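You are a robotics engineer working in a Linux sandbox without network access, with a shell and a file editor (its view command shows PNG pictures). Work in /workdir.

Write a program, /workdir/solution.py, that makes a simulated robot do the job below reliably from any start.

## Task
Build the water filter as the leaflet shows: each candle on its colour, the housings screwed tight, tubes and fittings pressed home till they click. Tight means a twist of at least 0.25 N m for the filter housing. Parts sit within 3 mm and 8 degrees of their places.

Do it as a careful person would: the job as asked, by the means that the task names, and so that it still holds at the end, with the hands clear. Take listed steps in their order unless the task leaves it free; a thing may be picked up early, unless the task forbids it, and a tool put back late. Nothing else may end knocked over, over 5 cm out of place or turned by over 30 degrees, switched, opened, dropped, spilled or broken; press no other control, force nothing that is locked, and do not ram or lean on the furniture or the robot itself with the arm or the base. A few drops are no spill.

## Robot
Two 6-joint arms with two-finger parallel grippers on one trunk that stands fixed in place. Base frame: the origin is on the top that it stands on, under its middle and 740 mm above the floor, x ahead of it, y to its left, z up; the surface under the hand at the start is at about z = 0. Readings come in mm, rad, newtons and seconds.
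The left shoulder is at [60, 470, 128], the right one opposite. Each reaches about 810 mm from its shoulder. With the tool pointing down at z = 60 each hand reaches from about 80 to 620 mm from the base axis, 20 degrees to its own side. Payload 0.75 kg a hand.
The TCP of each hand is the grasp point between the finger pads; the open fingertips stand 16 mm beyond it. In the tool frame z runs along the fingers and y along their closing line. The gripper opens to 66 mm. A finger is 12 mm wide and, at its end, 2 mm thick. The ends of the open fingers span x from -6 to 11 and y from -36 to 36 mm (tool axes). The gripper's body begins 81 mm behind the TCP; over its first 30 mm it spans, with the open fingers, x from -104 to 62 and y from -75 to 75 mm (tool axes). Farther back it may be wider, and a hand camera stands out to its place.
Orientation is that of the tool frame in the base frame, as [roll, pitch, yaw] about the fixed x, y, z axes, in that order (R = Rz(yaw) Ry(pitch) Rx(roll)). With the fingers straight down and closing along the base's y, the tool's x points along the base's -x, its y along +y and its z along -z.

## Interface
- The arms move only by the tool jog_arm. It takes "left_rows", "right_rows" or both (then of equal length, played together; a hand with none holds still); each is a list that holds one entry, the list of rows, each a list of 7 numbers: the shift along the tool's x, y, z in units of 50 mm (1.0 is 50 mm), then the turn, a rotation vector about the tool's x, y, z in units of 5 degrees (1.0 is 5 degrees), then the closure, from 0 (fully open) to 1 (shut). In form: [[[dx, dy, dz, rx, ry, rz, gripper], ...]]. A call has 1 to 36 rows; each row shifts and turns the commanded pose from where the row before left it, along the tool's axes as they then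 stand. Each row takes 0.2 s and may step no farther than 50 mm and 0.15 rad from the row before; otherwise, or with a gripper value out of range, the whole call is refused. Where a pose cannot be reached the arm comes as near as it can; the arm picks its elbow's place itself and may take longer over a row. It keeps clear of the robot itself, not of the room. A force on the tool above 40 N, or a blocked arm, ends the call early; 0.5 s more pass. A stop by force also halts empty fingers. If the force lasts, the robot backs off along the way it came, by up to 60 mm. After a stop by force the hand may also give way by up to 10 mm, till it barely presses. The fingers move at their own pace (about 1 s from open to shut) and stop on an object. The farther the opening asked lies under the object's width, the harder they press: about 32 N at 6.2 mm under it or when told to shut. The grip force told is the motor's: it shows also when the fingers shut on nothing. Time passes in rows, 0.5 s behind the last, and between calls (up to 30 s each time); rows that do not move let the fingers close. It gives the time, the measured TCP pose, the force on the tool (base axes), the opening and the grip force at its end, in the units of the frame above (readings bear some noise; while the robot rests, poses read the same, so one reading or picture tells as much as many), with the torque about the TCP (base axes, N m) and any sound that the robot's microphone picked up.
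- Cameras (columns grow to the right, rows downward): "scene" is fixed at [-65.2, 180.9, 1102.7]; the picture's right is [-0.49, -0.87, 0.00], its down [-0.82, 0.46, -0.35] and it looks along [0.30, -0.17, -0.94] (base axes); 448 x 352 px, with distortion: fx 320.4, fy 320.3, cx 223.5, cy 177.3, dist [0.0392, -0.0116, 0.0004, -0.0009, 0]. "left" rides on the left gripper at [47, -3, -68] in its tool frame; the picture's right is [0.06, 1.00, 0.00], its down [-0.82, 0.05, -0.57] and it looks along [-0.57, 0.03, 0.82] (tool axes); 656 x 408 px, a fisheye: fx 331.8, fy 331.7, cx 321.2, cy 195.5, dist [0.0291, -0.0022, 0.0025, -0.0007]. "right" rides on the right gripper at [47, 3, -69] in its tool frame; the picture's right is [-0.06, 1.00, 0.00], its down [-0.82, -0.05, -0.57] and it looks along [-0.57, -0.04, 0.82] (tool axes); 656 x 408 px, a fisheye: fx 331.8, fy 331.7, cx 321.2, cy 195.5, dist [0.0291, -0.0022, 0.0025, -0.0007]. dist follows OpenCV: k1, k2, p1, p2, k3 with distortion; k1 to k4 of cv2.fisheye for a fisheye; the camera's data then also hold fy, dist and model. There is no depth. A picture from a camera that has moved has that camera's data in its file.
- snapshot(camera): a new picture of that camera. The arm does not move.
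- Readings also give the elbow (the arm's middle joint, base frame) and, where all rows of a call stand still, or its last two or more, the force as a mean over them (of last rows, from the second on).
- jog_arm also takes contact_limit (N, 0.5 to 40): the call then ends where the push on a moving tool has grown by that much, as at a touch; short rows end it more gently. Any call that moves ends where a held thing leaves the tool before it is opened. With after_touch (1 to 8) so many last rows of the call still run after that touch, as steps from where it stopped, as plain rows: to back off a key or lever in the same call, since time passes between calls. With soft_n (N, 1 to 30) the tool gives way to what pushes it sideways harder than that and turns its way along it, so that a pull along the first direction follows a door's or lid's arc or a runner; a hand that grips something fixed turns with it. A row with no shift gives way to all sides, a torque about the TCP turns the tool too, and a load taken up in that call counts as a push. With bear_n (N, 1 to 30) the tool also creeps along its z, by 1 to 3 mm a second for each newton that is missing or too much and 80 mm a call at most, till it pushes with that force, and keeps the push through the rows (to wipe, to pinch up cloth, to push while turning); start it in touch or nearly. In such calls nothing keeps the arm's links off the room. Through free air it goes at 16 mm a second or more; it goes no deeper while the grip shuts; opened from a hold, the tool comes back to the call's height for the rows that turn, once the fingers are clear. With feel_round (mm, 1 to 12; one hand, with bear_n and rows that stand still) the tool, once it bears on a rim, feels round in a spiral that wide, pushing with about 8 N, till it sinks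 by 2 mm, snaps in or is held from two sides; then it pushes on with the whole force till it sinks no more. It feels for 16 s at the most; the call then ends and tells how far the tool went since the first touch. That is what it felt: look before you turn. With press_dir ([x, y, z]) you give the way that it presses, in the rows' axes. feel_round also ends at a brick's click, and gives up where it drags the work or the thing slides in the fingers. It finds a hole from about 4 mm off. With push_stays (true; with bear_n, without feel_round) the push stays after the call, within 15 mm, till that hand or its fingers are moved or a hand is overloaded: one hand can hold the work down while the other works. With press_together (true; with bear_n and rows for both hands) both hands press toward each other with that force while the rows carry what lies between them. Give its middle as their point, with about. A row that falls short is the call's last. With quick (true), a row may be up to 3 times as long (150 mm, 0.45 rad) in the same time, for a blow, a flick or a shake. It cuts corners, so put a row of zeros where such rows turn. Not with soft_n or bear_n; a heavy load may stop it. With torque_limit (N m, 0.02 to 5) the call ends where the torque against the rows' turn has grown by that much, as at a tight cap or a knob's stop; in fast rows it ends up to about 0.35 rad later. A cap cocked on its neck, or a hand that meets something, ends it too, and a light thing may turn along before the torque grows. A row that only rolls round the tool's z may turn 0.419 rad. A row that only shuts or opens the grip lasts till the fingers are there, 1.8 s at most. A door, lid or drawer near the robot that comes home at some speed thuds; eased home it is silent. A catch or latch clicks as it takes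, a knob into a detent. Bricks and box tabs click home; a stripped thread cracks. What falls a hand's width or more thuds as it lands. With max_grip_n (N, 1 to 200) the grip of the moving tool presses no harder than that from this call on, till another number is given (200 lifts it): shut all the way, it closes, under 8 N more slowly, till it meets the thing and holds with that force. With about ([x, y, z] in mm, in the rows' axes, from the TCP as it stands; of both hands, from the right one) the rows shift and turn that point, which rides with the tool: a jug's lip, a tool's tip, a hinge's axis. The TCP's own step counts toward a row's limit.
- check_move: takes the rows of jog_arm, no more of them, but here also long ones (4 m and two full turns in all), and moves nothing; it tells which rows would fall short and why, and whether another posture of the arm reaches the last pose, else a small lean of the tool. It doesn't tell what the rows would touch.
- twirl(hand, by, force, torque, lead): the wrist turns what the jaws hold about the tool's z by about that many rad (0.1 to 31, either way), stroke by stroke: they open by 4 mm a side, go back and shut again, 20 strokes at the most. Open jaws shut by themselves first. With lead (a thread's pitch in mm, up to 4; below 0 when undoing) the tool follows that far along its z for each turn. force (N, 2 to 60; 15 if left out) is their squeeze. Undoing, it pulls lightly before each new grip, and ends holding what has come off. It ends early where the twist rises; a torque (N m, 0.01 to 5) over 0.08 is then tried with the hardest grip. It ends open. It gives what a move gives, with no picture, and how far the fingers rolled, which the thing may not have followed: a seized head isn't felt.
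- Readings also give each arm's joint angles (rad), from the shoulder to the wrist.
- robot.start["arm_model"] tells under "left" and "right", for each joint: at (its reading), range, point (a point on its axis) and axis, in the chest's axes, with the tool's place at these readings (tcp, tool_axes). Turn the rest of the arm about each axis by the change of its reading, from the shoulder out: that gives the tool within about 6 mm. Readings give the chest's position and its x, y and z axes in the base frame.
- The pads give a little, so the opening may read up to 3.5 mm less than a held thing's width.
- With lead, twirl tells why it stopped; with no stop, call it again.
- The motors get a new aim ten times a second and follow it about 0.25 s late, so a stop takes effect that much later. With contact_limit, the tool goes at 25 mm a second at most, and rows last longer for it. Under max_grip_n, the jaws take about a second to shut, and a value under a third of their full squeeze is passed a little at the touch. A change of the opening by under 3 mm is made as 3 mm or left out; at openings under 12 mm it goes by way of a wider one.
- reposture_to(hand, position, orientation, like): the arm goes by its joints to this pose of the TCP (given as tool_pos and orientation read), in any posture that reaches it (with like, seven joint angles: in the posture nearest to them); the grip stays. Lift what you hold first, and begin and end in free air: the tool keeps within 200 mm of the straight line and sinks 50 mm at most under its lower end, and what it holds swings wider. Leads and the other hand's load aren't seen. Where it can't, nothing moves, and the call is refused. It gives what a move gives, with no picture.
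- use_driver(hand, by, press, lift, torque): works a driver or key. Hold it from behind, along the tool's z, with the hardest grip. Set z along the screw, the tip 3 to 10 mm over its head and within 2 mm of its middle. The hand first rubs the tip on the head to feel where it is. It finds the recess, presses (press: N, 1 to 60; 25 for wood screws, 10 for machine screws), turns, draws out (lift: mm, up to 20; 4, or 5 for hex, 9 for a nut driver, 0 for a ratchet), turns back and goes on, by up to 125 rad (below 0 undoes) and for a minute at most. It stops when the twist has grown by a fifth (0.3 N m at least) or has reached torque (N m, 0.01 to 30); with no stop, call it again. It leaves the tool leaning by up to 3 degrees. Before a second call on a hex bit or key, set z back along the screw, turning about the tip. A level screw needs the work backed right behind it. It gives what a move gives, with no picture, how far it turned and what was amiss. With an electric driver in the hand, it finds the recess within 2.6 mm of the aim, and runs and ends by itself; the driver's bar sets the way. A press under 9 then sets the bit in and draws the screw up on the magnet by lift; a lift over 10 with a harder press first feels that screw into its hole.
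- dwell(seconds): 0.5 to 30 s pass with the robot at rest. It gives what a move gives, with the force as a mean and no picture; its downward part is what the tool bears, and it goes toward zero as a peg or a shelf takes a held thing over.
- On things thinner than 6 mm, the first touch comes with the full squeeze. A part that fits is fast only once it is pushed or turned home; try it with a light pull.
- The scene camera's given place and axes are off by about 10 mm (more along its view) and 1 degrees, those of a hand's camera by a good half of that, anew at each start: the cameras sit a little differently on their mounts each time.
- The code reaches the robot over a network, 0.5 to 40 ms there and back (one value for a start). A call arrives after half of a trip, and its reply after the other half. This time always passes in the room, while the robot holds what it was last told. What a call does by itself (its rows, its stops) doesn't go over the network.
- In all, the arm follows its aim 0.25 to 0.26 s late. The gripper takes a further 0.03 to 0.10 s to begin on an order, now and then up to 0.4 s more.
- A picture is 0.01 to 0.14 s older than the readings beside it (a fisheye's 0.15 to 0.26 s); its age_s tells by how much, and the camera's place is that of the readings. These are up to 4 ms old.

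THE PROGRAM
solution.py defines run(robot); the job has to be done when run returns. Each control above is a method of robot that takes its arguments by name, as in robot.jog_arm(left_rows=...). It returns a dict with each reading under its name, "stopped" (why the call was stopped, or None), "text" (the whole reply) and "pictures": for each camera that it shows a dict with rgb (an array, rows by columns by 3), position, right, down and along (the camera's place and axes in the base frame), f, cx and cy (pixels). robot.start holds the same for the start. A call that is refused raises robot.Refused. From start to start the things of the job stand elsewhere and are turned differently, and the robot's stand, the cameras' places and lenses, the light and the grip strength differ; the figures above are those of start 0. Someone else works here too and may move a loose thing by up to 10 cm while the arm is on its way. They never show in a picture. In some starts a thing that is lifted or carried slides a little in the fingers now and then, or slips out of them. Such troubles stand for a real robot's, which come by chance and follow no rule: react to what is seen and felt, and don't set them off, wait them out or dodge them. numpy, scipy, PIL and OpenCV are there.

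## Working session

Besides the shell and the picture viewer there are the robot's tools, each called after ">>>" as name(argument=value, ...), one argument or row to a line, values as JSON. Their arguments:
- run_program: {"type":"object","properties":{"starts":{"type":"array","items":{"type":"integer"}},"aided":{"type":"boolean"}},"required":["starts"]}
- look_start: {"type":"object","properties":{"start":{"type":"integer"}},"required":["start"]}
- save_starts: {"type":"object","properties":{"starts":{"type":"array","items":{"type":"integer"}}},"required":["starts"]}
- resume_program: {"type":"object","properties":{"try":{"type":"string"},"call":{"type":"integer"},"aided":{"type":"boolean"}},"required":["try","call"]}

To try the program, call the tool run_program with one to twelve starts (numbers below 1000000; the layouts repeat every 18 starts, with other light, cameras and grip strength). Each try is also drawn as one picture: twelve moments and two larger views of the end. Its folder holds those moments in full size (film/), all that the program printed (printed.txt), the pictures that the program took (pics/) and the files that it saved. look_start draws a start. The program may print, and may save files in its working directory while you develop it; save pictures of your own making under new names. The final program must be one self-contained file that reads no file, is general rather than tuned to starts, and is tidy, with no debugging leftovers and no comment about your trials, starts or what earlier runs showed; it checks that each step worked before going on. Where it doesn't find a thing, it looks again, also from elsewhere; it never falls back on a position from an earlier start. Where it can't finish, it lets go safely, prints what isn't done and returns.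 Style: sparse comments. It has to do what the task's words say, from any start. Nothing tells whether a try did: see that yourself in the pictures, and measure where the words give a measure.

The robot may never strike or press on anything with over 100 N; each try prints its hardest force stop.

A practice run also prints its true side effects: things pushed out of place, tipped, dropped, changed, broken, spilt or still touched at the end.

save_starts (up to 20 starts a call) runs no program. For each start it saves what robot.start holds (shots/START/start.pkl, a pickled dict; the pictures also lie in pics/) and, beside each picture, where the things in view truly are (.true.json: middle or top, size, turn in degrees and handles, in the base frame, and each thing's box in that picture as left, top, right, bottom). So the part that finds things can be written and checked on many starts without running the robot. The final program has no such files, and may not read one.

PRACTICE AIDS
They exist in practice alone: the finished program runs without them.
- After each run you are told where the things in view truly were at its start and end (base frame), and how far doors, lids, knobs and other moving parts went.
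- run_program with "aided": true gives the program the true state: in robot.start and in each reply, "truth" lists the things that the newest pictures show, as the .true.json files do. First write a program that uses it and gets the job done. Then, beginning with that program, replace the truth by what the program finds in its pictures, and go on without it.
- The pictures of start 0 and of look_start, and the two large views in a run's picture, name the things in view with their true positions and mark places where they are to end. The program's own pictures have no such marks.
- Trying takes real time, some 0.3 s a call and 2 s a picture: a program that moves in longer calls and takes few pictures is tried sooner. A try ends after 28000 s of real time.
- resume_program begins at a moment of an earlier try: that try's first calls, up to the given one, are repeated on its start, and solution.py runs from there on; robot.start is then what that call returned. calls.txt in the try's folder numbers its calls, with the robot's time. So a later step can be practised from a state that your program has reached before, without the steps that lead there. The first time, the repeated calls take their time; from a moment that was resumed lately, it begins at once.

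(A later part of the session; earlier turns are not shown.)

>>> run_program(
  starts=[164,165,166,167,168,169,170,171,172,173,174,175],
)

```text
start 164: the program ran to its end; ended at 1170 s after 841 calls; force stops 0; side effects: none; picture: runs/041_start164/film.png
truly, at the start (base frame, mm): sealing ring middle [286.0, -446.0, 18.0], turned -87.0 degrees; sediment candle middle [396.0, -102.0, 38.0], turned -88.0 degrees; candle bung middle [189.0, -528.0, 14.0], turned -90.0 degrees; sealing ring middle [374.0, -441.0, 18.0], turned -87.0 degrees; carbon candle middle [379.0, 38.0, 38.0], turned -84.0 degrees; candle bung middle [247.0, -528.0, 14.0], turned -90.0 degrees; sealing ring middle [462.0, -437.0, 18.0], turned -87.0 degrees; mineral candle middle [372.0, -43.0, 38.0], turned -68.0 degrees; candle bung middle [305.0, -528.0, 14.0], turned -90.0 degrees; filter housing middle [396.0, -170.0, 50.0], turned -101.0 degrees; filter housing middle [400.0, -270.0, 50.0], turned -81.0 degrees; filter housing middle [397.0, -358.0, 50.0], turned -88.0 degrees; link tube middle [117.0, 96.0, 32.0], turned -97.0 degrees; link tube middle [166.0, 90.0, 32.0], turned -97.0 degrees; inlet elbow middle [257.0, 63.0, 25.0], turned -97.0 degrees; pressure gauge middle [226.0, 109.0, 26.0], turned -97.0 degrees
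truly, at the end (base frame, mm): sealing ring middle [283.0, -77.0, 32.0], turned -43.0 degrees; sediment candle middle [283.0, -77.0, 82.0], turned -101.0 degrees; candle bung middle [282.0, -77.0, 120.0], turned 49.0 degrees; sealing ring middle [287.0, -167.0, 32.0], turned -68.0 degrees; carbon candle middle [286.0, -167.0, 82.0], turned -112.0 degrees; candle bung middle [286.0, -166.0, 120.0], turned -105.0 degrees; sealing ring middle [291.0, -257.0, 32.0], turned -56.0 degrees; mineral candle middle [290.0, -257.0, 82.0], turned -80.0 degrees; candle bung middle [291.0, -256.0, 120.0], turned -103.0 degrees; filter housing middle [291.0, -257.0, 84.0], turned -94.0 degrees; filter housing middle [287.0, -167.0, 84.0], turned -61.0 degrees; filter housing middle [283.0, -77.0, 84.0], turned -75.0 degrees; link tube middle [222.0, -215.0, 57.0], turned -88.0 degrees; link tube middle [218.0, -125.0, 57.0], turned -88.0 degrees; inlet elbow middle [281.0, -12.0, 51.0], turned -88.0 degrees; pressure gauge middle [215.0, -50.0, 51.0], turned -88.0 degrees
The water filter is built.

start 165: the program ran to its end; ended at 1198 s after 912 calls; force stops 0; side effects: none; picture: runs/041_start165/film.png
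truly, at the start (base frame, mm): sealing ring middle [233.0, -511.0, 18.0], turned -89.0 degrees; sediment candle middle [367.0, -129.0, 38.0], turned -78.0 degrees; candle bung middle [110.0, -595.0, 14.0], turned -88.0 degrees; sealing ring middle [321.0, -510.0, 18.0], turned -89.0 degrees; carbon candle middle [378.0, 0.0, 38.0], turned -85.0 degrees; candle bung middle [168.0, -592.0, 14.0], turned -88.0 degrees; sealing ring middle [409.0, -509.0, 18.0], turned -89.0 degrees; mineral candle middle [440.0, -130.0, 38.0], turned -69.0 degrees; candle bung middle [226.0, -590.0, 14.0], turned -88.0 degrees; filter housing middle [419.0, -222.0, 50.0], turned -108.0 degrees; filter housing middle [411.0, -320.0, 50.0], turned -66.0 degrees; filter housing middle [406.0, -429.0, 50.0], turned -89.0 degrees; link tube middle [161.0, 108.0, 32.0], turned -88.0 degrees; link tube middle [211.0, 110.0, 32.0], turned -88.0 degrees; inlet elbow middle [304.0, 97.0, 25.0], turned -88.0 degrees; pressure gauge middle [267.0, 137.0, 26.0], turned -88.0 degrees
truly, at the end (base frame, mm): sediment candle middle [272.0, -111.0, 82.0], turned -63.0 degrees; candle bung middle [272.0, -112.0, 120.0], turned 1.0 degrees; sealing ring middle [271.0, -201.0, 32.0], turned -30.0 degrees; carbon candle middle [272.0, -201.0, 82.0], turned -98.0 degrees; candle bung middle [272.0, -201.0, 120.0], turned -90.0 degrees; sealing ring middle [271.0, -292.0, 32.0], turned -60.0 degrees; mineral candle middle [271.0, -291.0, 82.0], turned -69.0 degrees; candle bung middle [272.0, -291.0, 120.0], turned -102.0 degrees; filter housing middle [271.0, -292.0, 84.0], turned -112.0 degrees; filter housing middle [272.0, -202.0, 84.0], turned -58.0 degrees; filter housing middle [272.0, -112.0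, 84.0], turned -45.0 degrees; link tube middle [204.0, -247.0, 57.0], turned -90.0 degrees; link tube middle [205.0, -157.0, 57.0], turned -90.0 degrees; inlet elbow middle [273.0, -47.0, 51.0], turned -89.0 degrees; pressure gauge middle [205.0, -81.0, 51.0], turned -90.0 degrees; filter spout middle [269.0, -380.0, 113.0], turned -93.0 degrees
The water filter is built.

start 166: the program ran to its end; ended at 1191 s after 927 calls; force stops 0; side effects: none; picture: runs/041_start166/film.png
truly, at the start (base frame, mm): sealing ring middle [240.0, -451.0, 18.0], turned -97.0 degrees; sediment candle middle [389.0, -117.0, 38.0], turned -97.0 degrees; candle bung middle [164.0, -557.0, 14.0], turned -94.0 degrees; sealing ring middle [328.0, -461.0, 18.0], turned -97.0 degrees; carbon candle middle [378.0, 23.0, 38.0], turned -95.0 degrees; candle bung middle [222.0, -562.0, 14.0], turned -94.0 degrees; sealing ring middle [415.0, -472.0, 18.0], turned -97.0 degrees; mineral candle middle [423.0, -37.0, 38.0], turned -102.0 degrees; candle bung middle [280.0, -566.0, 14.0], turned -94.0 degrees; filter housing middle [408.0, -197.0, 50.0], turned -85.0 degrees; filter housing middle [405.0, -275.0, 50.0], turned -98.0 degrees; filter housing middle [451.0, -357.0, 50.0], turned -88.0 degrees; link tube middle [231.0, 116.0, 32.0], turned -87.0 degrees; link tube middle [281.0, 119.0, 32.0], turned -87.0 degrees; inlet elbow middle [374.0, 107.0, 25.0], turned -87.0 degrees; pressure gauge middle [336.0, 148.0, 26.0], turned -87.0 degrees
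truly, at the end (base frame, mm): sealing ring middle [303.0, -86.0, 32.0], turned -46.0 degrees; sediment candle middle [302.0, -86.0, 82.0], turned -112.0 degrees; candle bung middle [302.0, -85.0, 120.0], turned 174.0 degrees; sealing ring middle [303.0, -176.0, 32.0], turned -45.0 degrees; carbon candle middle [303.0, -176.0, 82.0], turned -94.0 degrees; candle bung middle [302.0, -176.0, 120.0], turned -110.0 degrees; sealing ring middle [303.0, -266.0, 32.0], turned -57.0 degrees; mineral candle middle [303.0, -266.0, 82.0], turned -101.0 degrees; candle bung middle [304.0, -265.0, 120.0], turned -125.0 degrees; filter housing middle [303.0, -266.0, 84.0], turned -73.0 degrees; filter housing middle [303.0, -86.0, 84.0], turned -88.0 degrees; filter housing middle [303.0, -176.0, 84.0], turned -46.0 degrees; link tube middle [236.0, -222.0, 57.0], turned -90.0 degrees; link tube middle [236.0, -132.0, 57.0], turned -90.0 degrees; inlet elbow middle [303.0, -21.0, 51.0], turned -90.0 degrees; pressure gauge middle [236.0, -56.0, 51.0], turned -90.0 degrees
The water filter is built.

start 167: the program ran to its end; ended at 1178 s after 892 calls; force stops 0; side effects: none; picture: runs/041_start167/film.png
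truly, at the start (base frame, mm): sealing ring middle [293.0, -440.0, 18.0], turned -84.0 degrees; sediment candle middle [453.0, -64.0, 38.0], turned -83.0 degrees; candle bung middle [252.0, -543.0, 14.0], turned -72.0 degrees; sealing ring middle [381.0, -430.0, 18.0], turned -84.0 degrees; carbon candle middle [429.0, 81.0, 38.0], turned -58.0 degrees; candle bung middle [307.0, -525.0, 14.0], turned -72.0 degrees; sealing ring middle [468.0, -421.0, 18.0], turned -84.0 degrees; mineral candle middle [437.0, -1.0, 38.0], turned -68.0 degrees; candle bung middle [362.0, -508.0, 14.0], turned -72.0 degrees; filter housing middle [423.0, -158.0, 50.0], turned -69.0 degrees; filter housing middle [467.0, -249.0, 50.0], turned -95.0 degrees; filter housing middle [458.0, -341.0, 50.0], turned -94.0 degrees; link tube middle [285.0, 169.0, 32.0], turned -87.0 degrees; link tube middle [335.0, 171.0, 32.0], turned -87.0 degrees; inlet elbow middle [429.0, 159.0, 25.0], turned -87.0 degrees; pressure gauge middle [391.0, 199.0, 26.0], turned -87.0 degrees
truly, at the end (base frame, mm): sealing ring middle [315.0, -62.0, 32.0], turned -54.0 degrees; sediment candle middle [315.0, -62.0, 82.0], turned -78.0 degrees; candle bung middle [315.0, -63.0, 120.0], turned 170.0 degrees; sealing ring middle [324.0, -151.0, 32.0], turned -40.0 degrees; carbon candle middle [324.0, -151.0, 82.0], turned -83.0 degrees; candle bung middle [324.0, -151.0, 120.0], turned -128.0 degrees; sealing ring middle [333.0, -241.0, 32.0], turned -23.0 degrees; mineral candle middle [333.0, -241.0, 82.0], turned -79.0 degrees; candle bung middle [334.0, -241.0, 120.0], turned -96.0 degrees; filter housing middle [333.0, -241.0, 84.0], turned -60.0 degrees; filter housing middle [324.0, -151.0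, 84.0], turned -77.0 degrees; filter housing middle [315.0, -62.0, 84.0], turned -58.0 degrees; link tube middle [262.0, -203.0, 57.0], turned -84.0 degrees; link tube middle [253.0, -114.0, 57.0], turned -84.0 degrees; inlet elbow middle [309.0, 3.0, 51.0], turned -82.0 degrees; pressure gauge middle [246.0, -38.0, 51.0], turned -83.0 degrees
The water filter is built.

start 168: the program ran to its end; ended at 1260 s after 904 calls; force stops 0; side effects: none; picture: runs/041_start168/film.png
truly, at the start (base frame, mm): sealing ring middle [277.0, -460.0, 18.0], turned -84.0 degrees; sediment candle middle [381.0, -113.0, 38.0], turned -82.0 degrees; candle bung middle [191.0, -537.0, 14.0], turned -84.0 degrees; sealing ring middle [365.0, -451.0, 18.0], turned -84.0 degrees; carbon candle middle [374.0, 44.0, 38.0], turned -123.0 degrees; candle bung middle [249.0, -531.0, 14.0], turned -84.0 degrees; sealing ring middle [453.0, -443.0, 18.0], turned -84.0 degrees; mineral candle middle [390.0, -42.0, 38.0], turned -73.0 degrees; candle bung middle [306.0, -525.0, 14.0], turned -84.0 degrees; filter housing middle [410.0, -183.0, 50.0], turned -83.0 degrees; filter housing middle [412.0, -263.0, 50.0], turned -90.0 degrees; filter housing middle [417.0, -367.0, 50.0], turned -79.0 degrees; link tube middle [84.0, 80.0, 32.0], turned -90.0 degrees; link tube middle [134.0, 79.0, 32.0], turned -90.0 degrees; inlet elbow middle [227.0, 62.0, 25.0], turned -90.0 degrees; pressure gauge middle [191.0, 104.0, 26.0], turned -90.0 degrees
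truly, at the end (base frame, mm): sealing ring middle [294.0, -80.0, 32.0], turned -26.0 degrees; sediment candle middle [294.0, -79.0, 82.0], turned -86.0 degrees; candle bung middle [295.0, -79.0, 120.0], turned 65.0 degrees; sealing ring middle [301.0, -169.0, 32.0], turned -58.0 degrees; carbon candle middle [302.0, -169.0, 82.0], turned -149.0 degrees; candle bung middle [302.0, -169.0, 120.0], turned -86.0 degrees; sealing ring middle [309.0, -259.0, 32.0], turned -26.0 degrees; mineral candle middle [309.0, -259.0, 82.0], turned -84.0 degrees; candle bung middle [309.0, -258.0, 120.0], turned -102.0 degrees; filter housing middle [308.0, -259.0, 84.0], turned -80.0 degrees; filter housing middle [302.0, -169.0, 84.0], turned 112.0 degrees; filter housing middle [295.0, -80.0, 84.0], turned -37.0 degrees; link tube middle [238.0, -220.0, 57.0], turned -86.0 degrees; link tube middle [231.0, -130.0, 57.0], turned -86.0 degrees; inlet elbow middle [290.0, -15.0, 51.0], turned -86.0 degrees; pressure gauge middle [225.0, -55.0, 51.0], turned -85.0 degrees
The water filter is built.

start 169: the program ran to its end; ended at 1135 s after 877 calls; force stops 0; side effects: none; picture: runs/041_start169/film.png
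truly, at the start (base frame, mm): sealing ring middle [255.0, -472.0, 18.0], turned -94.0 degrees; sediment candle middle [434.0, -120.0, 38.0], turned -97.0 degrees; candle bung middle [235.0, -553.0, 14.0], turned -91.0 degrees; sealing ring middle [343.0, -479.0, 18.0], turned -94.0 degrees; carbon candle middle [416.0, 15.0, 38.0], turned -101.0 degrees; candle bung middle [293.0, -554.0, 14.0], turned -91.0 degrees; sealing ring middle [430.0, -485.0, 18.0], turned -94.0 degrees; mineral candle middle [420.0, -56.0, 38.0], turned -114.0 degrees; candle bung middle [351.0, -555.0, 14.0], turned -91.0 degrees; filter housing middle [431.0, -192.0, 50.0], turned -86.0 degrees; filter housing middle [428.0, -268.0, 50.0], turned -92.0 degrees; filter housing middle [404.0, -389.0, 50.0], turned -119.0 degrees; link tube middle [272.0, 102.0, 32.0], turned -88.0 degrees; link tube middle [322.0, 104.0, 32.0], turned -88.0 degrees; inlet elbow middle [416.0, 91.0, 25.0], turned -88.0 degrees; pressure gauge middle [378.0, 132.0, 26.0], turned -88.0 degrees
truly, at the end (base frame, mm): sealing ring middle [304.0, -88.0, 32.0], turned -50.0 degrees; sediment candle middle [304.0, -89.0, 82.0], turned -115.0 degrees; candle bung middle [304.0, -88.0, 120.0], turned -1.0 degrees; sealing ring middle [303.0, -178.0, 32.0], turned -46.0 degrees; carbon candle middle [303.0, -179.0, 82.0], turned -117.0 degrees; candle bung middle [304.0, -178.0, 120.0], turned -76.0 degrees; sealing ring middle [303.0, -269.0, 32.0], turned -59.0 degrees; mineral candle middle [303.0, -269.0, 82.0], turned -115.0 degrees; candle bung middle [303.0, -268.0, 120.0], turned -89.0 degrees; filter housing middle [303.0, -269.0, 84.0], turned -80.0 degrees; filter housing middle [304.0, -179.0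, 84.0], turned 122.0 degrees; filter housing middle [304.0, -89.0, 84.0], turned -80.0 degrees; link tube middle [236.0, -224.0, 57.0], turned -91.0 degrees; link tube middle [237.0, -134.0, 57.0], turned -90.0 degrees; inlet elbow middle [305.0, -24.0, 51.0], turned -90.0 degrees; pressure gauge middle [237.0, -58.0, 51.0], turned -94.0 degrees
The water filter is built.

start 170: the program ran to its end; ended at 1177 s after 908 calls; force stops 0; side effects: none; picture: runs/041_start170/film.png
truly, at the start (base frame, mm): sealing ring middle [220.0, -461.0, 18.0], turned -91.0 degrees; sediment candle middle [408.0, -128.0, 38.0], turned -97.0 degrees; candle bung middle [168.0, -583.0, 14.0], turned -73.0 degrees; sealing ring middle [308.0, -462.0, 18.0], turned -91.0 degrees; carbon candle middle [391.0, 46.0, 38.0], turned -103.0 degrees; candle bung middle [224.0, -566.0, 14.0], turned -73.0 degrees; sealing ring middle [396.0, -464.0, 18.0], turned -91.0 degrees; mineral candle middle [415.0, -71.0, 38.0], turned -92.0 degrees; candle bung middle [279.0, -549.0, 14.0], turned -73.0 degrees; filter housing middle [401.0, -204.0, 50.0], turned -98.0 degrees; filter housing middle [404.0, -311.0, 50.0], turned -83.0 degrees; filter housing middle [404.0, -392.0, 50.0], turned -91.0 degrees; link tube middle [121.0, 56.0, 32.0], turned -71.0 degrees; link tube middle [168.0, 72.0, 32.0], turned -71.0 degrees; inlet elbow middle [261.0, 87.0, 25.0], turned -71.0 degrees; pressure gauge middle [214.0, 115.0, 26.0], turned -71.0 degrees
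truly, at the end (base frame, mm): sealing ring middle [307.0, -102.0, 32.0], turned -47.0 degrees; sediment candle middle [306.0, -102.0, 82.0], turned -108.0 degrees; candle bung middle [306.0, -102.0, 120.0], turned -134.0 degrees; sealing ring middle [304.0, -191.0, 32.0], turned -46.0 degrees; carbon candle middle [304.0, -191.0, 82.0], turned -127.0 degrees; candle bung middle [305.0, -191.0, 120.0], turned -89.0 degrees; sealing ring middle [303.0, -282.0, 32.0], turned -36.0 degrees; mineral candle middle [303.0, -282.0, 82.0], turned -112.0 degrees; candle bung middle [303.0, -281.0, 120.0], turned -105.0 degrees; filter housing middle [303.0, -281.0, 84.0], turned -92.0 degrees; filter housing middle [304.0, -191.0, 84.0], turned -50.0 degrees; filter housing middle [306.0, -101.0, 84.0], turned -99.0 degrees; link tube middle [237.0, -236.0, 57.0], turned -91.0 degrees; link tube middle [238.0, -146.0, 57.0], turned -91.0 degrees; inlet elbow middle [308.0, -36.0, 51.0], turned -90.0 degrees; pressure gauge middle [240.0, -70.0, 51.0], turned -92.0 degrees
The water filter is built.

start 171: the program ran to its end; ended at 1428 s after 1057 calls; force stops 0; side effects: none; picture: runs/041_start171/film.png
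truly, at the start (base frame, mm): sealing ring middle [198.0, -441.0, 18.0], turned -88.0 degrees; sediment candle middle [456.0, -116.0, 38.0], turned -92.0 degrees; candle bung middle [269.0, -547.0, 14.0], turned -81.0 degrees; sealing ring middle [286.0, -439.0, 18.0], turned -88.0 degrees; carbon candle middle [423.0, 31.0, 38.0], turned -100.0 degrees; candle bung middle [326.0, -538.0, 14.0], turned -81.0 degrees; sealing ring middle [374.0, -436.0, 18.0], turned -88.0 degrees; mineral candle middle [391.0, -33.0, 38.0], turned -78.0 degrees; candle bung middle [384.0, -528.0, 14.0], turned -81.0 degrees; filter housing middle [470.0, -181.0, 50.0], turned -85.0 degrees; filter housing middle [423.0, -264.0, 50.0], turned -84.0 degrees; filter housing middle [454.0, -375.0, 50.0], turned -86.0 degrees; link tube middle [214.0, 156.0, 32.0], turned -97.0 degrees; link tube middle [263.0, 149.0, 32.0], turned -97.0 degrees; inlet elbow middle [353.0, 121.0, 25.0], turned -97.0 degrees; pressure gauge middle [323.0, 168.0, 26.0], turned -97.0 degrees
truly, at the end (base frame, mm): sealing ring middle [310.0, -77.0, 32.0], turned -56.0 degrees; sediment candle middle [310.0, -76.0, 82.0], turned -122.0 degrees; candle bung middle [310.0, -77.0, 120.0], turned 11.0 degrees; sealing ring middle [315.0, -166.0, 32.0], turned -54.0 degrees; carbon candle middle [314.0, -167.0, 82.0], turned -98.0 degrees; candle bung middle [314.0, -166.0, 120.0], turned -76.0 degrees; sealing ring middle [319.0, -257.0, 32.0], turned -53.0 degrees; mineral candle middle [319.0, -256.0, 82.0], turned -105.0 degrees; candle bung middle [319.0, -256.0, 120.0], turned -108.0 degrees; filter housing middle [319.0, -256.0, 84.0], turned -105.0 degrees; filter housing middle [315.0, -167.0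, 84.0], turned -69.0 degrees; filter housing middle [310.0, -77.0, 84.0], turned -34.0 degrees; link tube middle [250.0, -216.0, 57.0], turned -87.0 degrees; link tube middle [245.0, -126.0, 57.0], turned -86.0 degrees; inlet elbow middle [306.0, -12.0, 51.0], turned -86.0 degrees; pressure gauge middle [241.0, -50.0, 51.0], turned -86.0 degrees
The water filter is built.

start 172: the program ran to its end; ended at 1186 s after 901 calls; force stops 0; side effects: none; picture: runs/041_start172/film.png
truly, at the start (base frame, mm): sealing ring middle [273.0, -441.0, 18.0], turned -93.0 degrees; sediment candle middle [376.0, -103.0, 38.0], turned -91.0 degrees; candle bung middle [176.0, -562.0, 14.0], turned -88.0 degrees; sealing ring middle [361.0, -446.0, 18.0], turned -93.0 degrees; carbon candle middle [384.0, -26.0, 38.0], turned -68.0 degrees; candle bung middle [234.0, -560.0, 14.0], turned -88.0 degrees; sealing ring middle [449.0, -451.0, 18.0], turned -93.0 degrees; mineral candle middle [449.0, -76.0, 38.0], turned -82.0 degrees; candle bung middle [292.0, -558.0, 14.0], turned -88.0 degrees; filter housing middle [403.0, -174.0, 50.0], turned -74.0 degrees; filter housing middle [415.0, -267.0, 50.0], turned -91.0 degrees; filter housing middle [424.0, -349.0, 50.0], turned -82.0 degrees; link tube middle [294.0, 125.0, 32.0], turned -75.0 degrees; link tube middle [342.0, 138.0, 32.0], turned -75.0 degrees; inlet elbow middle [437.0, 146.0, 25.0], turned -75.0 degrees; pressure gauge middle [391.0, 177.0, 26.0], turned -75.0 degrees
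truly, at the end (base frame, mm): sealing ring middle [294.0, -77.0, 32.0], turned -40.0 degrees; sediment candle middle [294.0, -76.0, 82.0], turned -119.0 degrees; candle bung middle [294.0, -76.0, 120.0], turned -176.0 degrees; sealing ring middle [301.0, -166.0, 32.0], turned -61.0 degrees; carbon candle middle [301.0, -166.0, 82.0], turned -78.0 degrees; candle bung middle [302.0, -166.0, 120.0], turned -102.0 degrees; sealing ring middle [308.0, -256.0, 32.0], turned -57.0 degrees; mineral candle middle [309.0, -256.0, 82.0], turned -79.0 degrees; candle bung middle [309.0, -256.0, 120.0], turned -126.0 degrees; filter housing middle [308.0, -256.0, 84.0], turned -57.0 degrees; filter housing middle [301.0, -166.0, 84.0], turned -94.0 degrees; filter housing middle [294.0, -77.0, 84.0], turned -86.0 degrees; link tube middle [238.0, -217.0, 57.0], turned -85.0 degrees; link tube middle [231.0, -127.0, 57.0], turned -85.0 degrees; inlet elbow middle [289.0, -12.0, 51.0], turned -85.0 degrees; pressure gauge middle [225.0, -52.0, 51.0], turned -86.0 degrees
The water filter is built.

start 173: the program ran to its end; ended at 1252 s after 944 calls; force stops 0; side effects: none; picture: runs/041_start173/film.png
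truly, at the start (base frame, mm): sealing ring middle [240.0, -486.0, 18.0], turned -89.0 degrees; sediment candle middle [408.0, -134.0, 38.0], turned -90.0 degrees; candle bung middle [245.0, -592.0, 14.0], turned -73.0 degrees; sealing ring middle [328.0, -484.0, 18.0], turned -89.0 degrees; carbon candle middle [451.0, 17.0, 38.0], turned -80.0 degrees; candle bung middle [301.0, -575.0, 14.0], turned -73.0 degrees; sealing ring middle [416.0, -482.0, 18.0], turned -89.0 degrees; mineral candle middle [418.0, -57.0, 38.0], turned -98.0 degrees; candle bung middle [356.0, -559.0, 14.0], turned -73.0 degrees; filter housing middle [418.0, -217.0, 50.0], turned -81.0 degrees; filter housing middle [419.0, -302.0, 50.0], turned -75.0 degrees; filter housing middle [395.0, -400.0, 50.0], turned -87.0 degrees; link tube middle [230.0, 117.0, 32.0], turned -87.0 degrees; link tube middle [280.0, 120.0, 32.0], turned -87.0 degrees; inlet elbow middle [373.0, 109.0, 25.0], turned -87.0 degrees; pressure gauge middle [335.0, 149.0, 26.0], turned -87.0 degrees
truly, at the end (base frame, mm): sealing ring middle [298.0, -108.0, 32.0], turned -30.0 degrees; sediment candle middle [297.0, -108.0, 82.0], turned -89.0 degrees; candle bung middle [298.0, -107.0, 120.0], turned -150.0 degrees; sealing ring middle [299.0, -198.0, 32.0], turned -29.0 degrees; carbon candle middle [299.0, -198.0, 82.0], turned -109.0 degrees; candle bung middle [299.0, -197.0, 120.0], turned -89.0 degrees; sealing ring middle [300.0, -288.0, 32.0], turned -30.0 degrees; mineral candle middle [300.0, -287.0, 82.0], turned -112.0 degrees; candle bung middle [301.0, -288.0, 120.0], turned -91.0 degrees; filter housing middle [300.0, -288.0, 84.0], turned -85.0 degrees; filter housing middle [299.0,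 -198.0, 84.0], turned -75.0 degrees; filter housing middle [298.0, -108.0, 84.0], turned -180.0 degrees; link tube middle [233.0, -244.0, 57.0], turned -89.0 degrees; link tube middle [231.0, -154.0, 57.0], turned -89.0 degrees; inlet elbow middle [297.0, -43.0, 51.0], turned -89.0 degrees; pressure gauge middle [230.0, -79.0, 51.0], turned -89.0 degrees
The water filter is built.

start 174: the program ran to its end; ended at 1140 s after 829 calls; force stops 0; side effects: none; picture: runs/041_start174/film.png
truly, at the start (base frame, mm): sealing ring middle [236.0, -454.0, 18.0], turned -87.0 degrees; sediment candle middle [405.0, -103.0, 38.0], turned -87.0 degrees; candle bung middle [260.0, -570.0, 14.0], turned -89.0 degrees; sealing ring middle [324.0, -450.0, 18.0], turned -87.0 degrees; carbon candle middle [404.0, 56.0, 38.0], turned -97.0 degrees; candle bung middle [318.0, -569.0, 14.0], turned -89.0 degrees; sealing ring middle [412.0, -446.0, 18.0], turned -87.0 degrees; mineral candle middle [408.0, -22.0, 38.0], turned -83.0 degrees; candle bung middle [376.0, -568.0, 14.0], turned -89.0 degrees; filter housing middle [413.0, -180.0, 50.0], turned -92.0 degrees; filter housing middle [398.0, -275.0, 50.0], turned -87.0 degrees; filter housing middle [407.0, -361.0, 50.0], turned -87.0 degrees; link tube middle [124.0, 68.0, 32.0], turned -80.0 degrees; link tube middle [173.0, 77.0, 32.0], turned -80.0 degrees; inlet elbow middle [268.0, 77.0, 25.0], turned -80.0 degrees; pressure gauge middle [225.0, 112.0, 26.0], turned -80.0 degrees
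truly, at the end (base frame, mm): sealing ring middle [306.0, -79.0, 32.0], turned -48.0 degrees; sediment candle middle [306.0, -80.0, 82.0], turned -99.0 degrees; candle bung middle [306.0, -80.0, 120.0], turned -7.0 degrees; sealing ring middle [306.0, -170.0, 32.0], turned -44.0 degrees; carbon candle middle [306.0, -170.0, 82.0], turned -144.0 degrees; candle bung middle [306.0, -170.0, 120.0], turned -122.0 degrees; sealing ring middle [307.0, -260.0, 32.0], turned -29.0 degrees; mineral candle middle [306.0, -260.0, 82.0], turned -100.0 degrees; candle bung middle [306.0, -259.0, 120.0], turned -118.0 degrees; filter housing middle [306.0, -260.0, 84.0], turned -81.0 degrees; filter housing middle [306.0, -170.0, 84.0], turned -77.0 degrees; filter housing middle [306.0, -80.0, 84.0], turned -76.0 degrees; link tube middle [239.0, -215.0, 57.0], turned -90.0 degrees; link tube middle [239.0, -125.0, 57.0], turned -89.0 degrees; inlet elbow middle [306.0, -15.0, 51.0], turned -90.0 degrees; pressure gauge middle [239.0, -50.0, 51.0], turned -91.0 degrees
The water filter is built.

start 175: the program ran to its end; ended at 1258 s after 934 calls; force stops 0; side effects: none; picture: runs/041_start175/film.png
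truly, at the start (base frame, mm): sealing ring middle [207.0, -471.0, 18.0], turned -91.0 degrees; sediment candle middle [385.0, -99.0, 38.0], turned -98.0 degrees; candle bung middle [195.0, -581.0, 14.0], turned -87.0 degrees; sealing ring middle [295.0, -472.0, 18.0], turned -91.0 degrees; carbon candle middle [456.0, -93.0, 38.0], turned -85.0 degrees; candle bung middle [253.0, -577.0, 14.0], turned -87.0 degrees; sealing ring middle [383.0, -473.0, 18.0], turned -91.0 degrees; mineral candle middle [391.0, -39.0, 38.0], turned -90.0 degrees; candle bung middle [311.0, -574.0, 14.0], turned -87.0 degrees; filter housing middle [419.0, -181.0, 50.0], turned -84.0 degrees; filter housing middle [397.0, -263.0, 50.0], turned -87.0 degrees; filter housing middle [444.0, -358.0, 50.0], turned -117.0 degrees; link tube middle [244.0, 128.0, 32.0], turned -95.0 degrees; link tube middle [294.0, 124.0, 32.0], turned -95.0 degrees; inlet elbow middle [385.0, 100.0, 25.0], turned -95.0 degrees; pressure gauge middle [353.0, 145.0, 26.0], turned -95.0 degrees
truly, at the end (base frame, mm): sealing ring middle [287.0, -90.0, 32.0], turned -42.0 degrees; sediment candle middle [287.0, -91.0, 82.0], turned -94.0 degrees; candle bung middle [287.0, -90.0, 120.0], turned -176.0 degrees; sealing ring middle [290.0, -180.0, 32.0], turned -45.0 degrees; carbon candle middle [289.0, -180.0, 82.0], turned -82.0 degrees; candle bung middle [290.0, -180.0, 120.0], turned -64.0 degrees; sealing ring middle [292.0, -270.0, 32.0], turned -39.0 degrees; mineral candle middle [292.0, -270.0, 82.0], turned -104.0 degrees; candle bung middle [293.0, -270.0, 120.0], turned -85.0 degrees; filter housing middle [292.0, -270.0, 84.0], turned -131.0 degrees; filter housing middle [287.0, -90.0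, 84.0], turned -80.0 degrees; filter housing middle [290.0, -180.0, 84.0], turned -87.0 degrees; link tube middle [224.0, -228.0, 57.0], turned -89.0 degrees; link tube middle [221.0, -138.0, 57.0], turned -89.0 degrees; inlet elbow middle [285.0, -25.0, 51.0], turned -87.0 degrees; pressure gauge middle [219.0, -62.0, 51.0], turned -88.0 degrees
The water filter is built.
```

```bash
cd /workdir && cp -r src src_041 && cp solution.py solution_041.py && ls runs | tail -20 && ls runs/041_start164 runs/041_start164/film && du -sh runs && cat runs/041_start171/printed.txt && grep -c . runs/041_start171/calls.txt && grep -il "thud" runs/041_*/calls.txt; head -5 runs/041_start171/calls.txt
```

```text
040_start156
040_start157
040_start158
040_start159
040_start160
040_start161
040_start162
040_start163
041_start164
041_start165
041_start166
041_start167
041_start168
041_start169
041_start170
041_start171
041_start172
041_start173
041_start174
041_start175
runs/041_start164:
calls.txt
film
film.png
pics
printed.txt
solution.py

runs/041_start164/film:
00_0s.png
01_40s.png
02_90s.png
03_131s.png
04_182s.png
05_280s.png
06_389s.png
07_602s.png
08_706s.png
09_825s.png
10_1016s.png
11_1170s.png
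722M	runs
The water filter is built.
1057
1 1.3 s jog_arm
2 3.1 s jog_arm
3 3.8 s jog_arm
4 3.8 s snapshot
5 5.3 s jog_arm
```

View /workdir/runs/041_start171/film.png

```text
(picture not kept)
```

```bash
cd /workdir && cat > ends.py <<'E'
import sys,glob
from PIL import Image, ImageDraw
run=sys.argv[1]
ds=sorted(glob.glob(f'runs/{run}_start*'))
W,H=480,300
out=Image.new('RGB',(W*3,H*((len(ds)+2)//3)))
for i,d in enumerate(ds):
    ps=sorted(glob.glob(d+'/pics/*_right.png'),key=lambda p:int(p.split('/')[-1].split('_')[0]))
    im=Image.open(ps[-int(sys.argv[2]) if len(sys.argv)>2 else -1]).convert('RGB').resize((W,H))
    ImageDraw.Draw(im).text((4,4),d.split('start')[1],fill=(255,255,0))
    out.paste(im,((i%3)*W,(i//3)*H))
out.save('v/a.png')
E
python3 ends.py 041; ls runs/041_start171/pics | tail -8; ls runs/041_start171/pics | wc -l; sed -n 1,400p src/f_job.py | head -c 200; grep -n "^def \|^    def \|^class " src/f_job.py src/e_room.py
```

```text
981_left.json
981_left.png
984_left.json
984_left.png
987_left.json
987_left.png
997_left.json
997_left.png
342


# ---------------------------------------------------------------- taking parts

# How a part is held. low: height of the lowest fingertip on it; bite: from the fingertips to the middle of the contasrc/f_job.py:68:def faces_right(part, off):
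src/f_job.py:74:def seats(part, place):
src/f_job.py:80:def heading_to(arm, point):
src/f_job.py:84:def grasp_pose(hold, yaw, roll, lean, bank, spot):
src/f_job.py:90:def holds_for(part):
src/f_job.py:107:def grasps(part, hold):
src/f_job.py:122:def shoves(room, part, way):
src/f_job.py:136:def hardships(room, arm, part, ways):
src/f_job.py:147:def plan_shove(room, arm, part, bound):
src/f_job.py:161:class Job:
src/f_job.py:162:    def __init__(self, robot):
src/f_job.py:169:    def carry(self, arm):
src/f_job.py:177:    def park(self, arm):
src/f_job.py:183:    def use(self, arm):
src/f_job.py:188:    def prepare(self):
src/f_job.py:218:    def plan(self, arm, part, places, to_table=False):
src/f_job.py:245:    def look_at(self, arm, spot, *how, **more):
src/f_job.py:254:    def search(self, arm, part):
src/f_job.py:263:    def find(self, arm, part):
src/f_job.py:275:    def find_fallen(self, arm, part, place):
src/f_job.py:300:    def see_spout(self, arm, spout):
src/f_job.py:304:    def spout_stands(self, arm, spout, place):
src/f_job.py:315:    def track(self, arm, part, mm, degrees, needed=True):
src/f_job.py:331:    def grasp(self, arm, part, way):
src/f_job.py:359:    def take(self, arm, part, way):
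src/f_job.py:364:    def rests(self, arm, part):
src/f_job.py:385:    def lay_down(self, arm, part):
src/f_job.py:406:    def set_aside(self, part):
src/f_job.py:417:    def make_room(self, arm, part):
src/f_job.py:441:    def holds(self, arm):
src/f_job.py:445:    def check_hold(self, arm):
src/f_job.py:451:    def see_hold(self, arm, picture):
src/f_job.py:474:    def see_head(self, picture, part):
src/f_job.py:490:    def find_head_again(self, arm):
src/f_job.py:501:    def hover(self, arm, place, height, aside=(0, 0)):
src/f_job.py:515:    def height(self, arm, seat):
src/f_job.py:518:    def is_in(self, arm, part, seat, height):
src/f_job.py:527:    def sink(self, arm, part, seat):
src/f_job.py:544:    def enter(self, arm, part):
src/f_job.py:561:    def press(self, arm, part, seat):
src/f_job.py:581:    def hook(self, arm, part):
src/f_job.py:593:    def cover(self, arm, part):
src/f_job.py:609:    def screw(self, arm, seat):
src/f_job.py:640:    def reseat(self, arm, seat, heading):
src/f_job.py:652:    def let_go(self, arm):
src/f_job.py:657:    def inspect(self, arm, part, leeway=0.):
src/f_job.py:684:    def poise(self, arm, part, poses):
src/f_job.py:695:    def tamp(self, arm, part):
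src/f_job.py:710:    def nudge(self, arm, part):
src/f_job.py:728:    def fetch(self, arm, part, place):
src/f_job.py:752:    def attempt(self, arm, part, place):
src/f_job.py:786:    def recover(self, arm):
src/f_job.py:802:    def put_back(self, arm):
src/f_job.py:817:    def persist(self, step, failure, tries=5):
src/f_job.py:834:    def choose_arm(self, part, place):
src/f_job.py:845:    def install(self, name, place):
src/f_job.py:854:    def clear_way(self, name, place):
src/f_job.py:860:    def free_bungs(self):
src/f_job.py:893:    def fetch_spout(self):
src/f_job.py:902:    def present_spout(self, spout, place):
src/f_job.py:936:    def finish(self):
src/f_job.py:946:def run(robot):
src/e_room.py:5:def posts_at(T, posts):
src/e_room.py:11:def post_gaps(points, posts):
src/e_room.py:17:class Part:
src/e_room.py:18:    def __init__(self, name):
src/e_room.py:25:    def posts(self, T=None):
src/e_room.py:28:    def points(self, levels=2):
src/e_room.py:32:    def middle(self, T):
src/e_room.py:35:    def lowest(self, T):
src/e_room.py:39:    def lies(self, T):
src/e_room.py:48:    def see_turn(self, picture):
src/e_room.py:53:def block(xs, ys, zs):
src/e_room.py:62:def hand_points(width):
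src/e_room.py:75:def cells_under(points):
src/e_room.py:79:class Room:
src/e_room.py:82:    def __init__(self, arms):
src/e_room.py:92:    def standing(self, without):
src/e_room.py:95:    def posts(self, without=None):
src/e_room.py:98:    def screens(self, without=None):
src/e_room.py:103:    def assembly(self, eye):
src/e_room.py:108:    def move_head(self, T):
src/e_room.py:115:    def gaps(self, points, posts):
src/e_room.py:124:    def on_plate(self, points, margin=0.):
src/e_room.py:128:    def map_ground(self, pictures, colour='wood'):
src/e_room.py:139:    def bare_spots(self):
src/e_room.py:149:    def free_ways(self, part):
src/e_room.py:159:    def spare(self, T, hand, posts, low=False):
src/e_room.py:167:    def elbow_room(self, arm, q):
src/e_room.py:170:    def update(self, picture):
src/e_room.py:200:    def confirm(self, picture, part):
src/e_room.py:211:    def blinds(self, part):
src/e_room.py:216:    def may_lie(self, part, spot):
src/e_room.py:220:    def spout_candidates(self, picture):
src/e_room.py:237:    def sight_fallen(self, picture, part):
src/e_room.py:254:    def at_rest(self, part, T):
src/e_room.py:261:    def pin_down(self, pictures, part):
src/e_room.py:281:    def read_tray(self, picture, seen):
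src/e_room.py:295:def apart(A, B):
src/e_room.py:299:def strain(arm, T):
src/e_room.py:310:def cost(room, arm, poses, hand, posts, bound=np.inf, low=False):
src/e_room.py:322:def raised(arm, T, level):
src/e_room.py:333:def straight(arm, first, last):
src/e_room.py:342:def crossings(arm, start, goal):
src/e_room.py:360:def leg(arm, first, last):
src/e_room.py:367:def route(room, arm, goal, part=None):
src/e_room.py:377:    def spare(T):
src/e_room.py:398:def follow(arm, way):
src/e_room.py:406:def travel(room, arm, goal, part=None):
src/e_room.py:410:def vantage(room, arm, spot, height=275, best_lean=0, unlike=(), sought=None):
```

View /workdir/v/a.png

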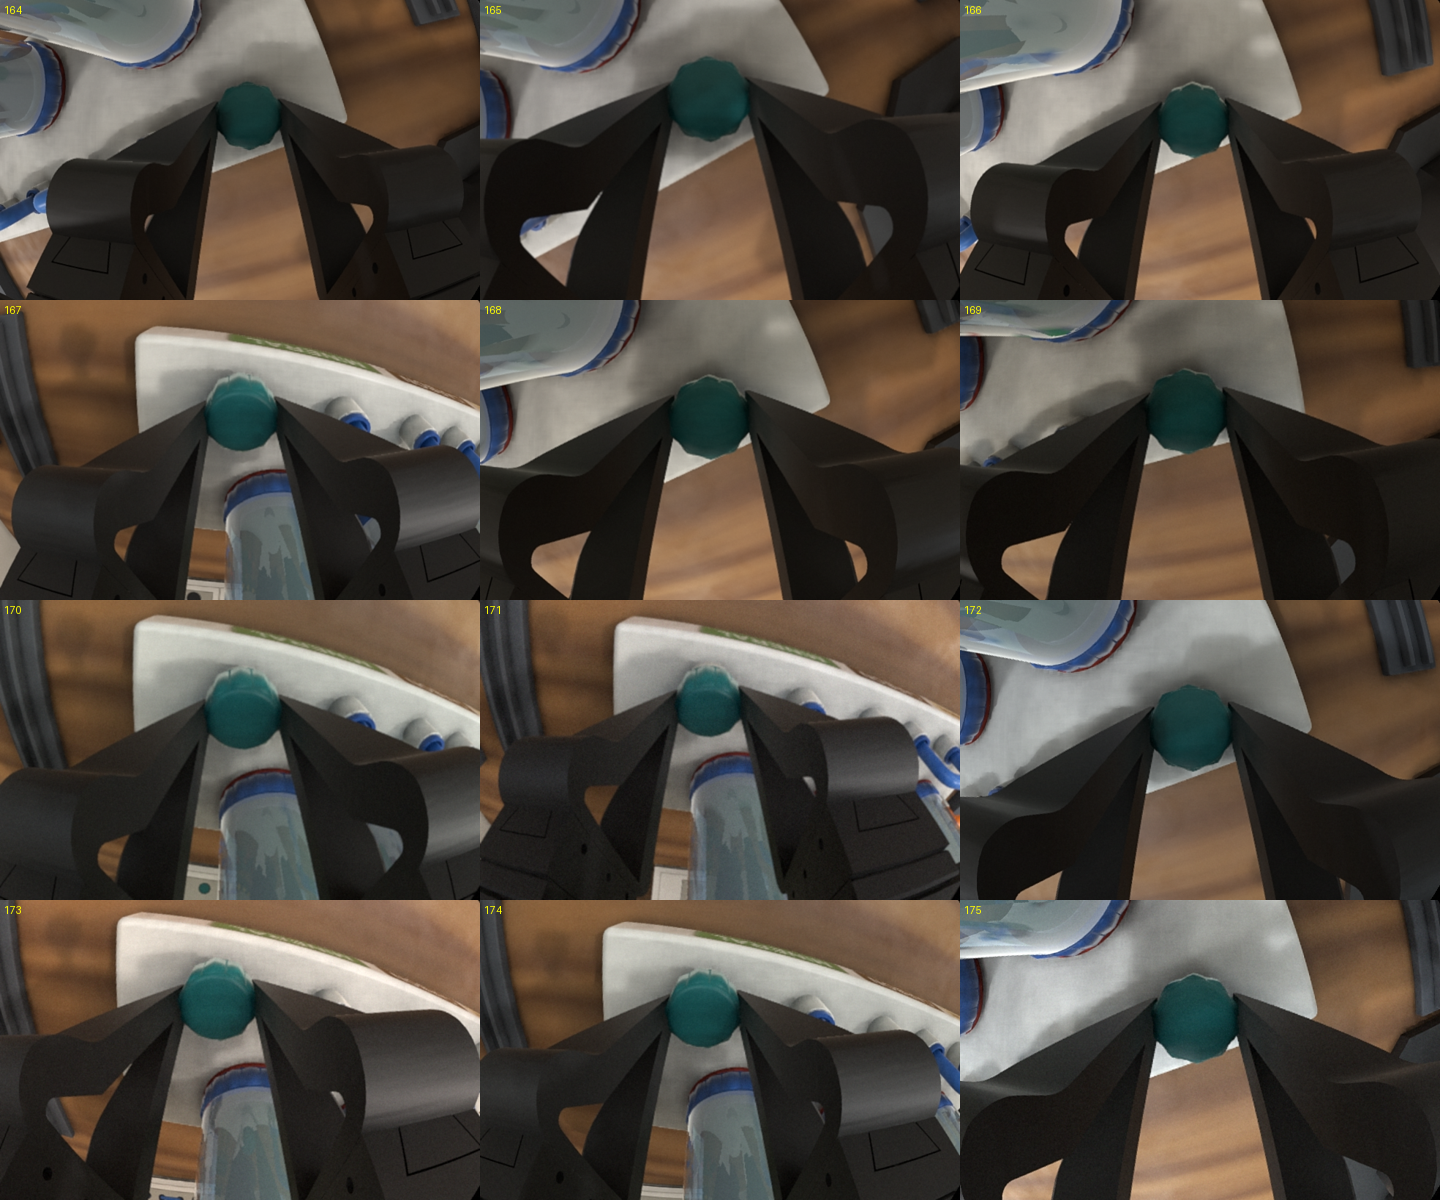

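```bash
cd /workdir && cat > ends.py <<'E'
import sys,glob
from PIL import Image, ImageDraw
run=sys.argv[1]
ds=sorted(glob.glob(f'runs/{run}_start*'))
W,H=512,320
out=Image.new('RGB',(W*3,H*((len(ds)+2)//3)))
for i,d in enumerate(ds):
    im=Image.open(d+'/film.png').convert('RGB').crop((640,600,1280,1000)).resize((W,H))
    ImageDraw.Draw(im).text((4,4),d.split('start')[1],fill=(255,0,0))
    out.paste(im,((i%3)*W,(i//3)*H))
out.save('v/a.png')
E
python3 ends.py 041; sed -n 161,345p src/f_job.py
```

```text
class Job:
    def __init__(self, robot):
        self.robot = robot
        self.right, self.left = Arm(robot, 'right'), Arm(robot, 'left')
        self.room = Room([self.right, self.left])
        self.loads = {self.right: None, self.left: None}
        self.busy = self.right

    def carry(self, arm):
        """Takes the held part over its socket. The spout stays higher till it is seen, as it can slide far in the fingers."""
        part = self.loads[arm]
        T = shift(z=SOCKETS[part.sort].entry + 18) @ self.room.head @ part.place @ inv(part.hold)
        travel(self.room, arm, raised(arm, T, T[2, 3] + 20) if part.sort == 'spout' else T, part)
        if part.sort == 'spout':
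            self.see_hold(arm, arm.look())

    def park(self, arm):
        if self.loads[arm]:
            self.carry(arm)
        else:
            travel(self.room, arm, hand_at([280, np.sign(arm.points[0, 1]) * 400, 260]))

    def use(self, arm):
        if self.busy is not arm:
            self.park(self.busy)
        self.busy = arm

    def prepare(self):
        room, right, left = self.room, self.right, self.left
        left.unbend(hand_at([280, 400, 280]))
        right.unbend(hand_at([280, -400, 280]))
        left.move(hand_at([280, 400, 280]))
        room.head = calibrate(right)
        right.closure, pictures = 0., []
        for spot, yaw, lean in (((160, -200, 235), 85, -12), ((330, -60, 225), 20, 12), ((350, -280, 230), 0, 15),
                                ((400, -420, 230), 0, 10), ((270, -400, 230), -85, 12), ((175, -343, 220), -90, 23)):
            right.move(hand_at(spot, yaw, lean), wait=1)
            pictures.append(right.look())
        right.move(hand_at([280, -400, 260]))
        room.wall = find_border(pictures[4:], -90, 450, 1000)[0]
        leaflet, length = find_border(pictures[1:4], 0, room.head[0, 3] + 70, LEAFLET + 15)
        room.leaflet = None if leaflet is None else (leaflet, max(LEAFLET - length / 2, length / 2))
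        calibrate(left, room.head)
        left.closure = 0.
        for spot, yaw, lean in (((340, 200, 225), -60, 5), ((170, 180, 225), -60, 5)):
            left.move(hand_at(spot, yaw, lean), wait=1)
            pictures.append(left.look())
        left.move(hand_at([280, 400, 260]))
        for picture in pictures:
            room.update(picture)
        room.map_ground(pictures)
        for part in room.parts:
            if part.sort in TALL and part.T is None:
                with suppress(Trouble):
                    self.find(right, part)
        return True

    def plan(self, arm, part, places, to_table=False):
        """The best way to hold a part so that it can go to one of some places, each given with a penalty."""
        room, socket, posts, starts, ways, costs, bound = self.room, SOCKETS[part.sort], self.room.posts(part), [], [], {}, 400
        for hold in holds_for(part):
            wide, narrow = hand_points(hold.opening), hand_points(min(hold.width + 10, OPEN))
            for G, effort in grasps(part, hold):
                A = part.T @ G
                if to_table or G[2, 2] < -.6 and (hold.low > socket.entry or part.sort not in IN_TRAY):
                    effort += 15 * sum(np.abs(to_vec(inv(A) @ T) / spread(8, 12)).max() < 1 for T in part.tried)
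                    stops = [A, A @ shift(z=-50), part.slide @ A, shift(z=hold.draw + 15) @ part.slide @ A]
                    starts.append((effort + cost(room, arm, stops, wide, posts, bound - effort, part.fallen), hold, G, narrow))
        for effort, hold, G, hand in sorted(starts, key=lambda start: start[0]):
            for penalty, place in places:
                B = shift(z=socket.free) @ room.head @ place @ G
                key = (hold.width, *B[:3].round(2).flat)
                if effort + penalty < bound and B[2, 2] < -.6:
                    if key not in costs:
                        stops = [B, B @ shift(z=-40), shift(z=35 if to_table else socket.entry + 18) @ B]
                        costs[key] = cost(room, arm, stops, hand, posts, bound - effort, to_table)
                    ways.append(Way(effort + penalty + costs[key], hold, G, place))
                    bound = min(bound, ways[-1].effort + 10)
        ways = {id(way.G): way for way in sorted(ways, key=lambda way: -way.effort)}.values()
        for way in sorted(ways, key=lambda way: way.effort)[:15]:
            if way.effort < bound and arm.may_go(part.T @ way.G) and arm.may_go(part.slide @ part.T @ way.G):
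                return way
        return Way(np.inf, None, None, None)

    def look_at(self, arm, spot, *how, **more):
        """A picture of a spot, or none if the arm cannot get to see it."""
        arm.closure = 0.
        way = route(self.room, arm, vantage(self.room, arm, spot, *how, **more))
        if way is None:
            return []
        follow(arm, way)
        return [arm.look()]

    def search(self, arm, part):
        """Pictures of where a part or its like was last seen, then of the places round there, then of the whole table."""
        known = [other.T[:2, 3] for other in [part] + self.room.parts
                 if other.sort == part.sort and other.T is not None and not other.fitted]
        last = known[0] if known else self.room.head[:2, 3]
        spots = sorted(product((430, 290, 150), range(-540, 200, 140)), key=lambda spot: np.linalg.norm(spot - last))
        for spot in [last + step for step in ((0, 0), (-80, 0), (80, 0), (0, 80), (0, -80))] + spots:
            yield from self.look_at(arm, spot, sought=part if part.lost else None)

    def find(self, arm, part):
        for k, picture in enumerate(self.search(arm, part)):
            if part in self.room.update(picture) or part.T is not None and part.moved and self.room.confirm(picture, part):
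                return
            log(' not seen', self.robot.n)
            if part.moved and k == 2:
                break
            if k == 4:
                part.T = None
        part.lost = True
        raise Trouble('no %s stands ready' % part.name)

    def find_fallen(self, arm, part, place):
        """Seeks a part in any pose, and makes sure of it from several sides."""
        room, fallen, doubted = self.room, FALLEN[part.name], []
        for picture in self.search(arm, part):
            guesses = [found.T @ shift(z=fallen.middle) for found in room.sight_fallen(picture, part)]
            spots = [spot for spot in guesses if sum(apart(spot, other) < 25 for other in doubted) < 2]
            log(' sought', self.robot.n, len(guesses), [T[:3, 3] for T in spots[:1]])
            if not spots:
                continue
            pictures = self.look_at(arm, spots[0][:3, 3], 200, sought=part)
            for _ in range(2):
                pictures += self.look_at(arm, spots[0][:3, 3], 180, 25, pictures, part)
            best = room.pin_down([picture] + pictures, part)
            log(' lies', self.robot.n, best.T[:3, 3], tilt_of(best.T), part.lowest(best.T), best.hits, best.tried, nt(self, part, best.T))
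            if best.hits > max((.4 if part.sort == 'spout' else .45) * best.tried, 70) and -6 < part.lowest(best.T) < 140:
                room.map_ground([picture] + pictures, fallen.colour)
                part.lies(best.T)
                part.see_turn((pictures + [picture])[0])
                off = inv(room.head @ place) @ part.T
                part.fitted = np.hypot(*off[:2, 3]) < 3.5 and off[2, 3] < 13 and tilt_of(off) < 25 and faces_right(part, off)
                part.place = place @ turn('z', yaw_of(off))
                return
            doubted.append(spots[0])
        raise Trouble('no %s is found' % part.name)

    def see_spout(self, arm, spout):
        """Only from straight above does the hook show which way it points."""
        return any(self.room.confirm(picture, spout) for picture in self.look_at(arm, apply(spout.T, [0, 20, 0]), 330, -15))

    def spout_stands(self, arm, spout, place):
        """Whether a lost spout stands where it was let go of, where it came from, or in its socket."""
        last = spout.T
        for T in (last, spout.source, self.room.head @ place):
            spout.T = T
            if T is not None and tilt_of(T) < 15 and self.see_spout(arm, spout):
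                spout.lies(spout.T)
                return True
        spout.T = last
        return False

    def track(self, arm, part, mm, degrees, needed=True):
        """Sees again where a part is that the hand is about to take."""
        sigma = spread((mm, mm, .5), (.3, .3, degrees if part.sort in ('tube', 'elbow', 'knob') else .01))
        middle = pose(p=part.T[:3, 3])
        if part.fallen:
            sigma, middle = spread((mm, mm, .3), (.3, .3, degrees / 3)), part.middle(part.T)
        model = placed(part.model or part.kind.model, inv(middle) @ part.T)
        picture = arm.look().behind(self.room.screens(part))
        found = refine(picture, model, middle, sigma, (2 * mm + 6, 10, 6, 3, 2), around(mm), .5)
        log(' track', self.robot.n, dg(inv(middle) @ found.T), found.hits, found.tried)
        if found.hits >= max((.25 if part.fallen else .33) * found.tried, 12):
            part.T = found.T @ inv(middle) @ part.T
            part.see_turn(picture)
        elif needed:
            raise Trouble('the %s is not where it was' % part.name)

    def grasp(self, arm, part, way):
        _, hold, G, place = way
        if G is None:
            raise Trouble('the %s cannot be reached' % part.name)
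        log(' plan', arm.side, round(way.effort), 'lean', round(tilt_of(G @ DOWN)), 'from', (part.T @ G)[:3, 2], 'to', (place @ G)[:3, 2], hold.width)
        arm.closure = 1 - hold.opening / OPEN
        part.tried.append(part.T @ G)
        travel(self.room, arm, part.T @ G @ shift(z=-50))
        self.track(arm, part, 7, 8)
        arm.reach(part.T @ G @ shift(z=-28), part.T @ G @ shift(z=-8), stride=12)
        self.track(arm, part, 2, 2, len(part.tried) < 2)
        if not (part.fallen and arm.move(part.T @ G, stride=2.5, contact_limit=25)):
            arm.settle(part.T @ G, within=1.3, height=.7, tries=5)
        pads = shift(3.75, 0, 15 - hold.bite)
        off = to_vec(inv(arm.tool @ pads) @ part.T @ G @ pads)
```

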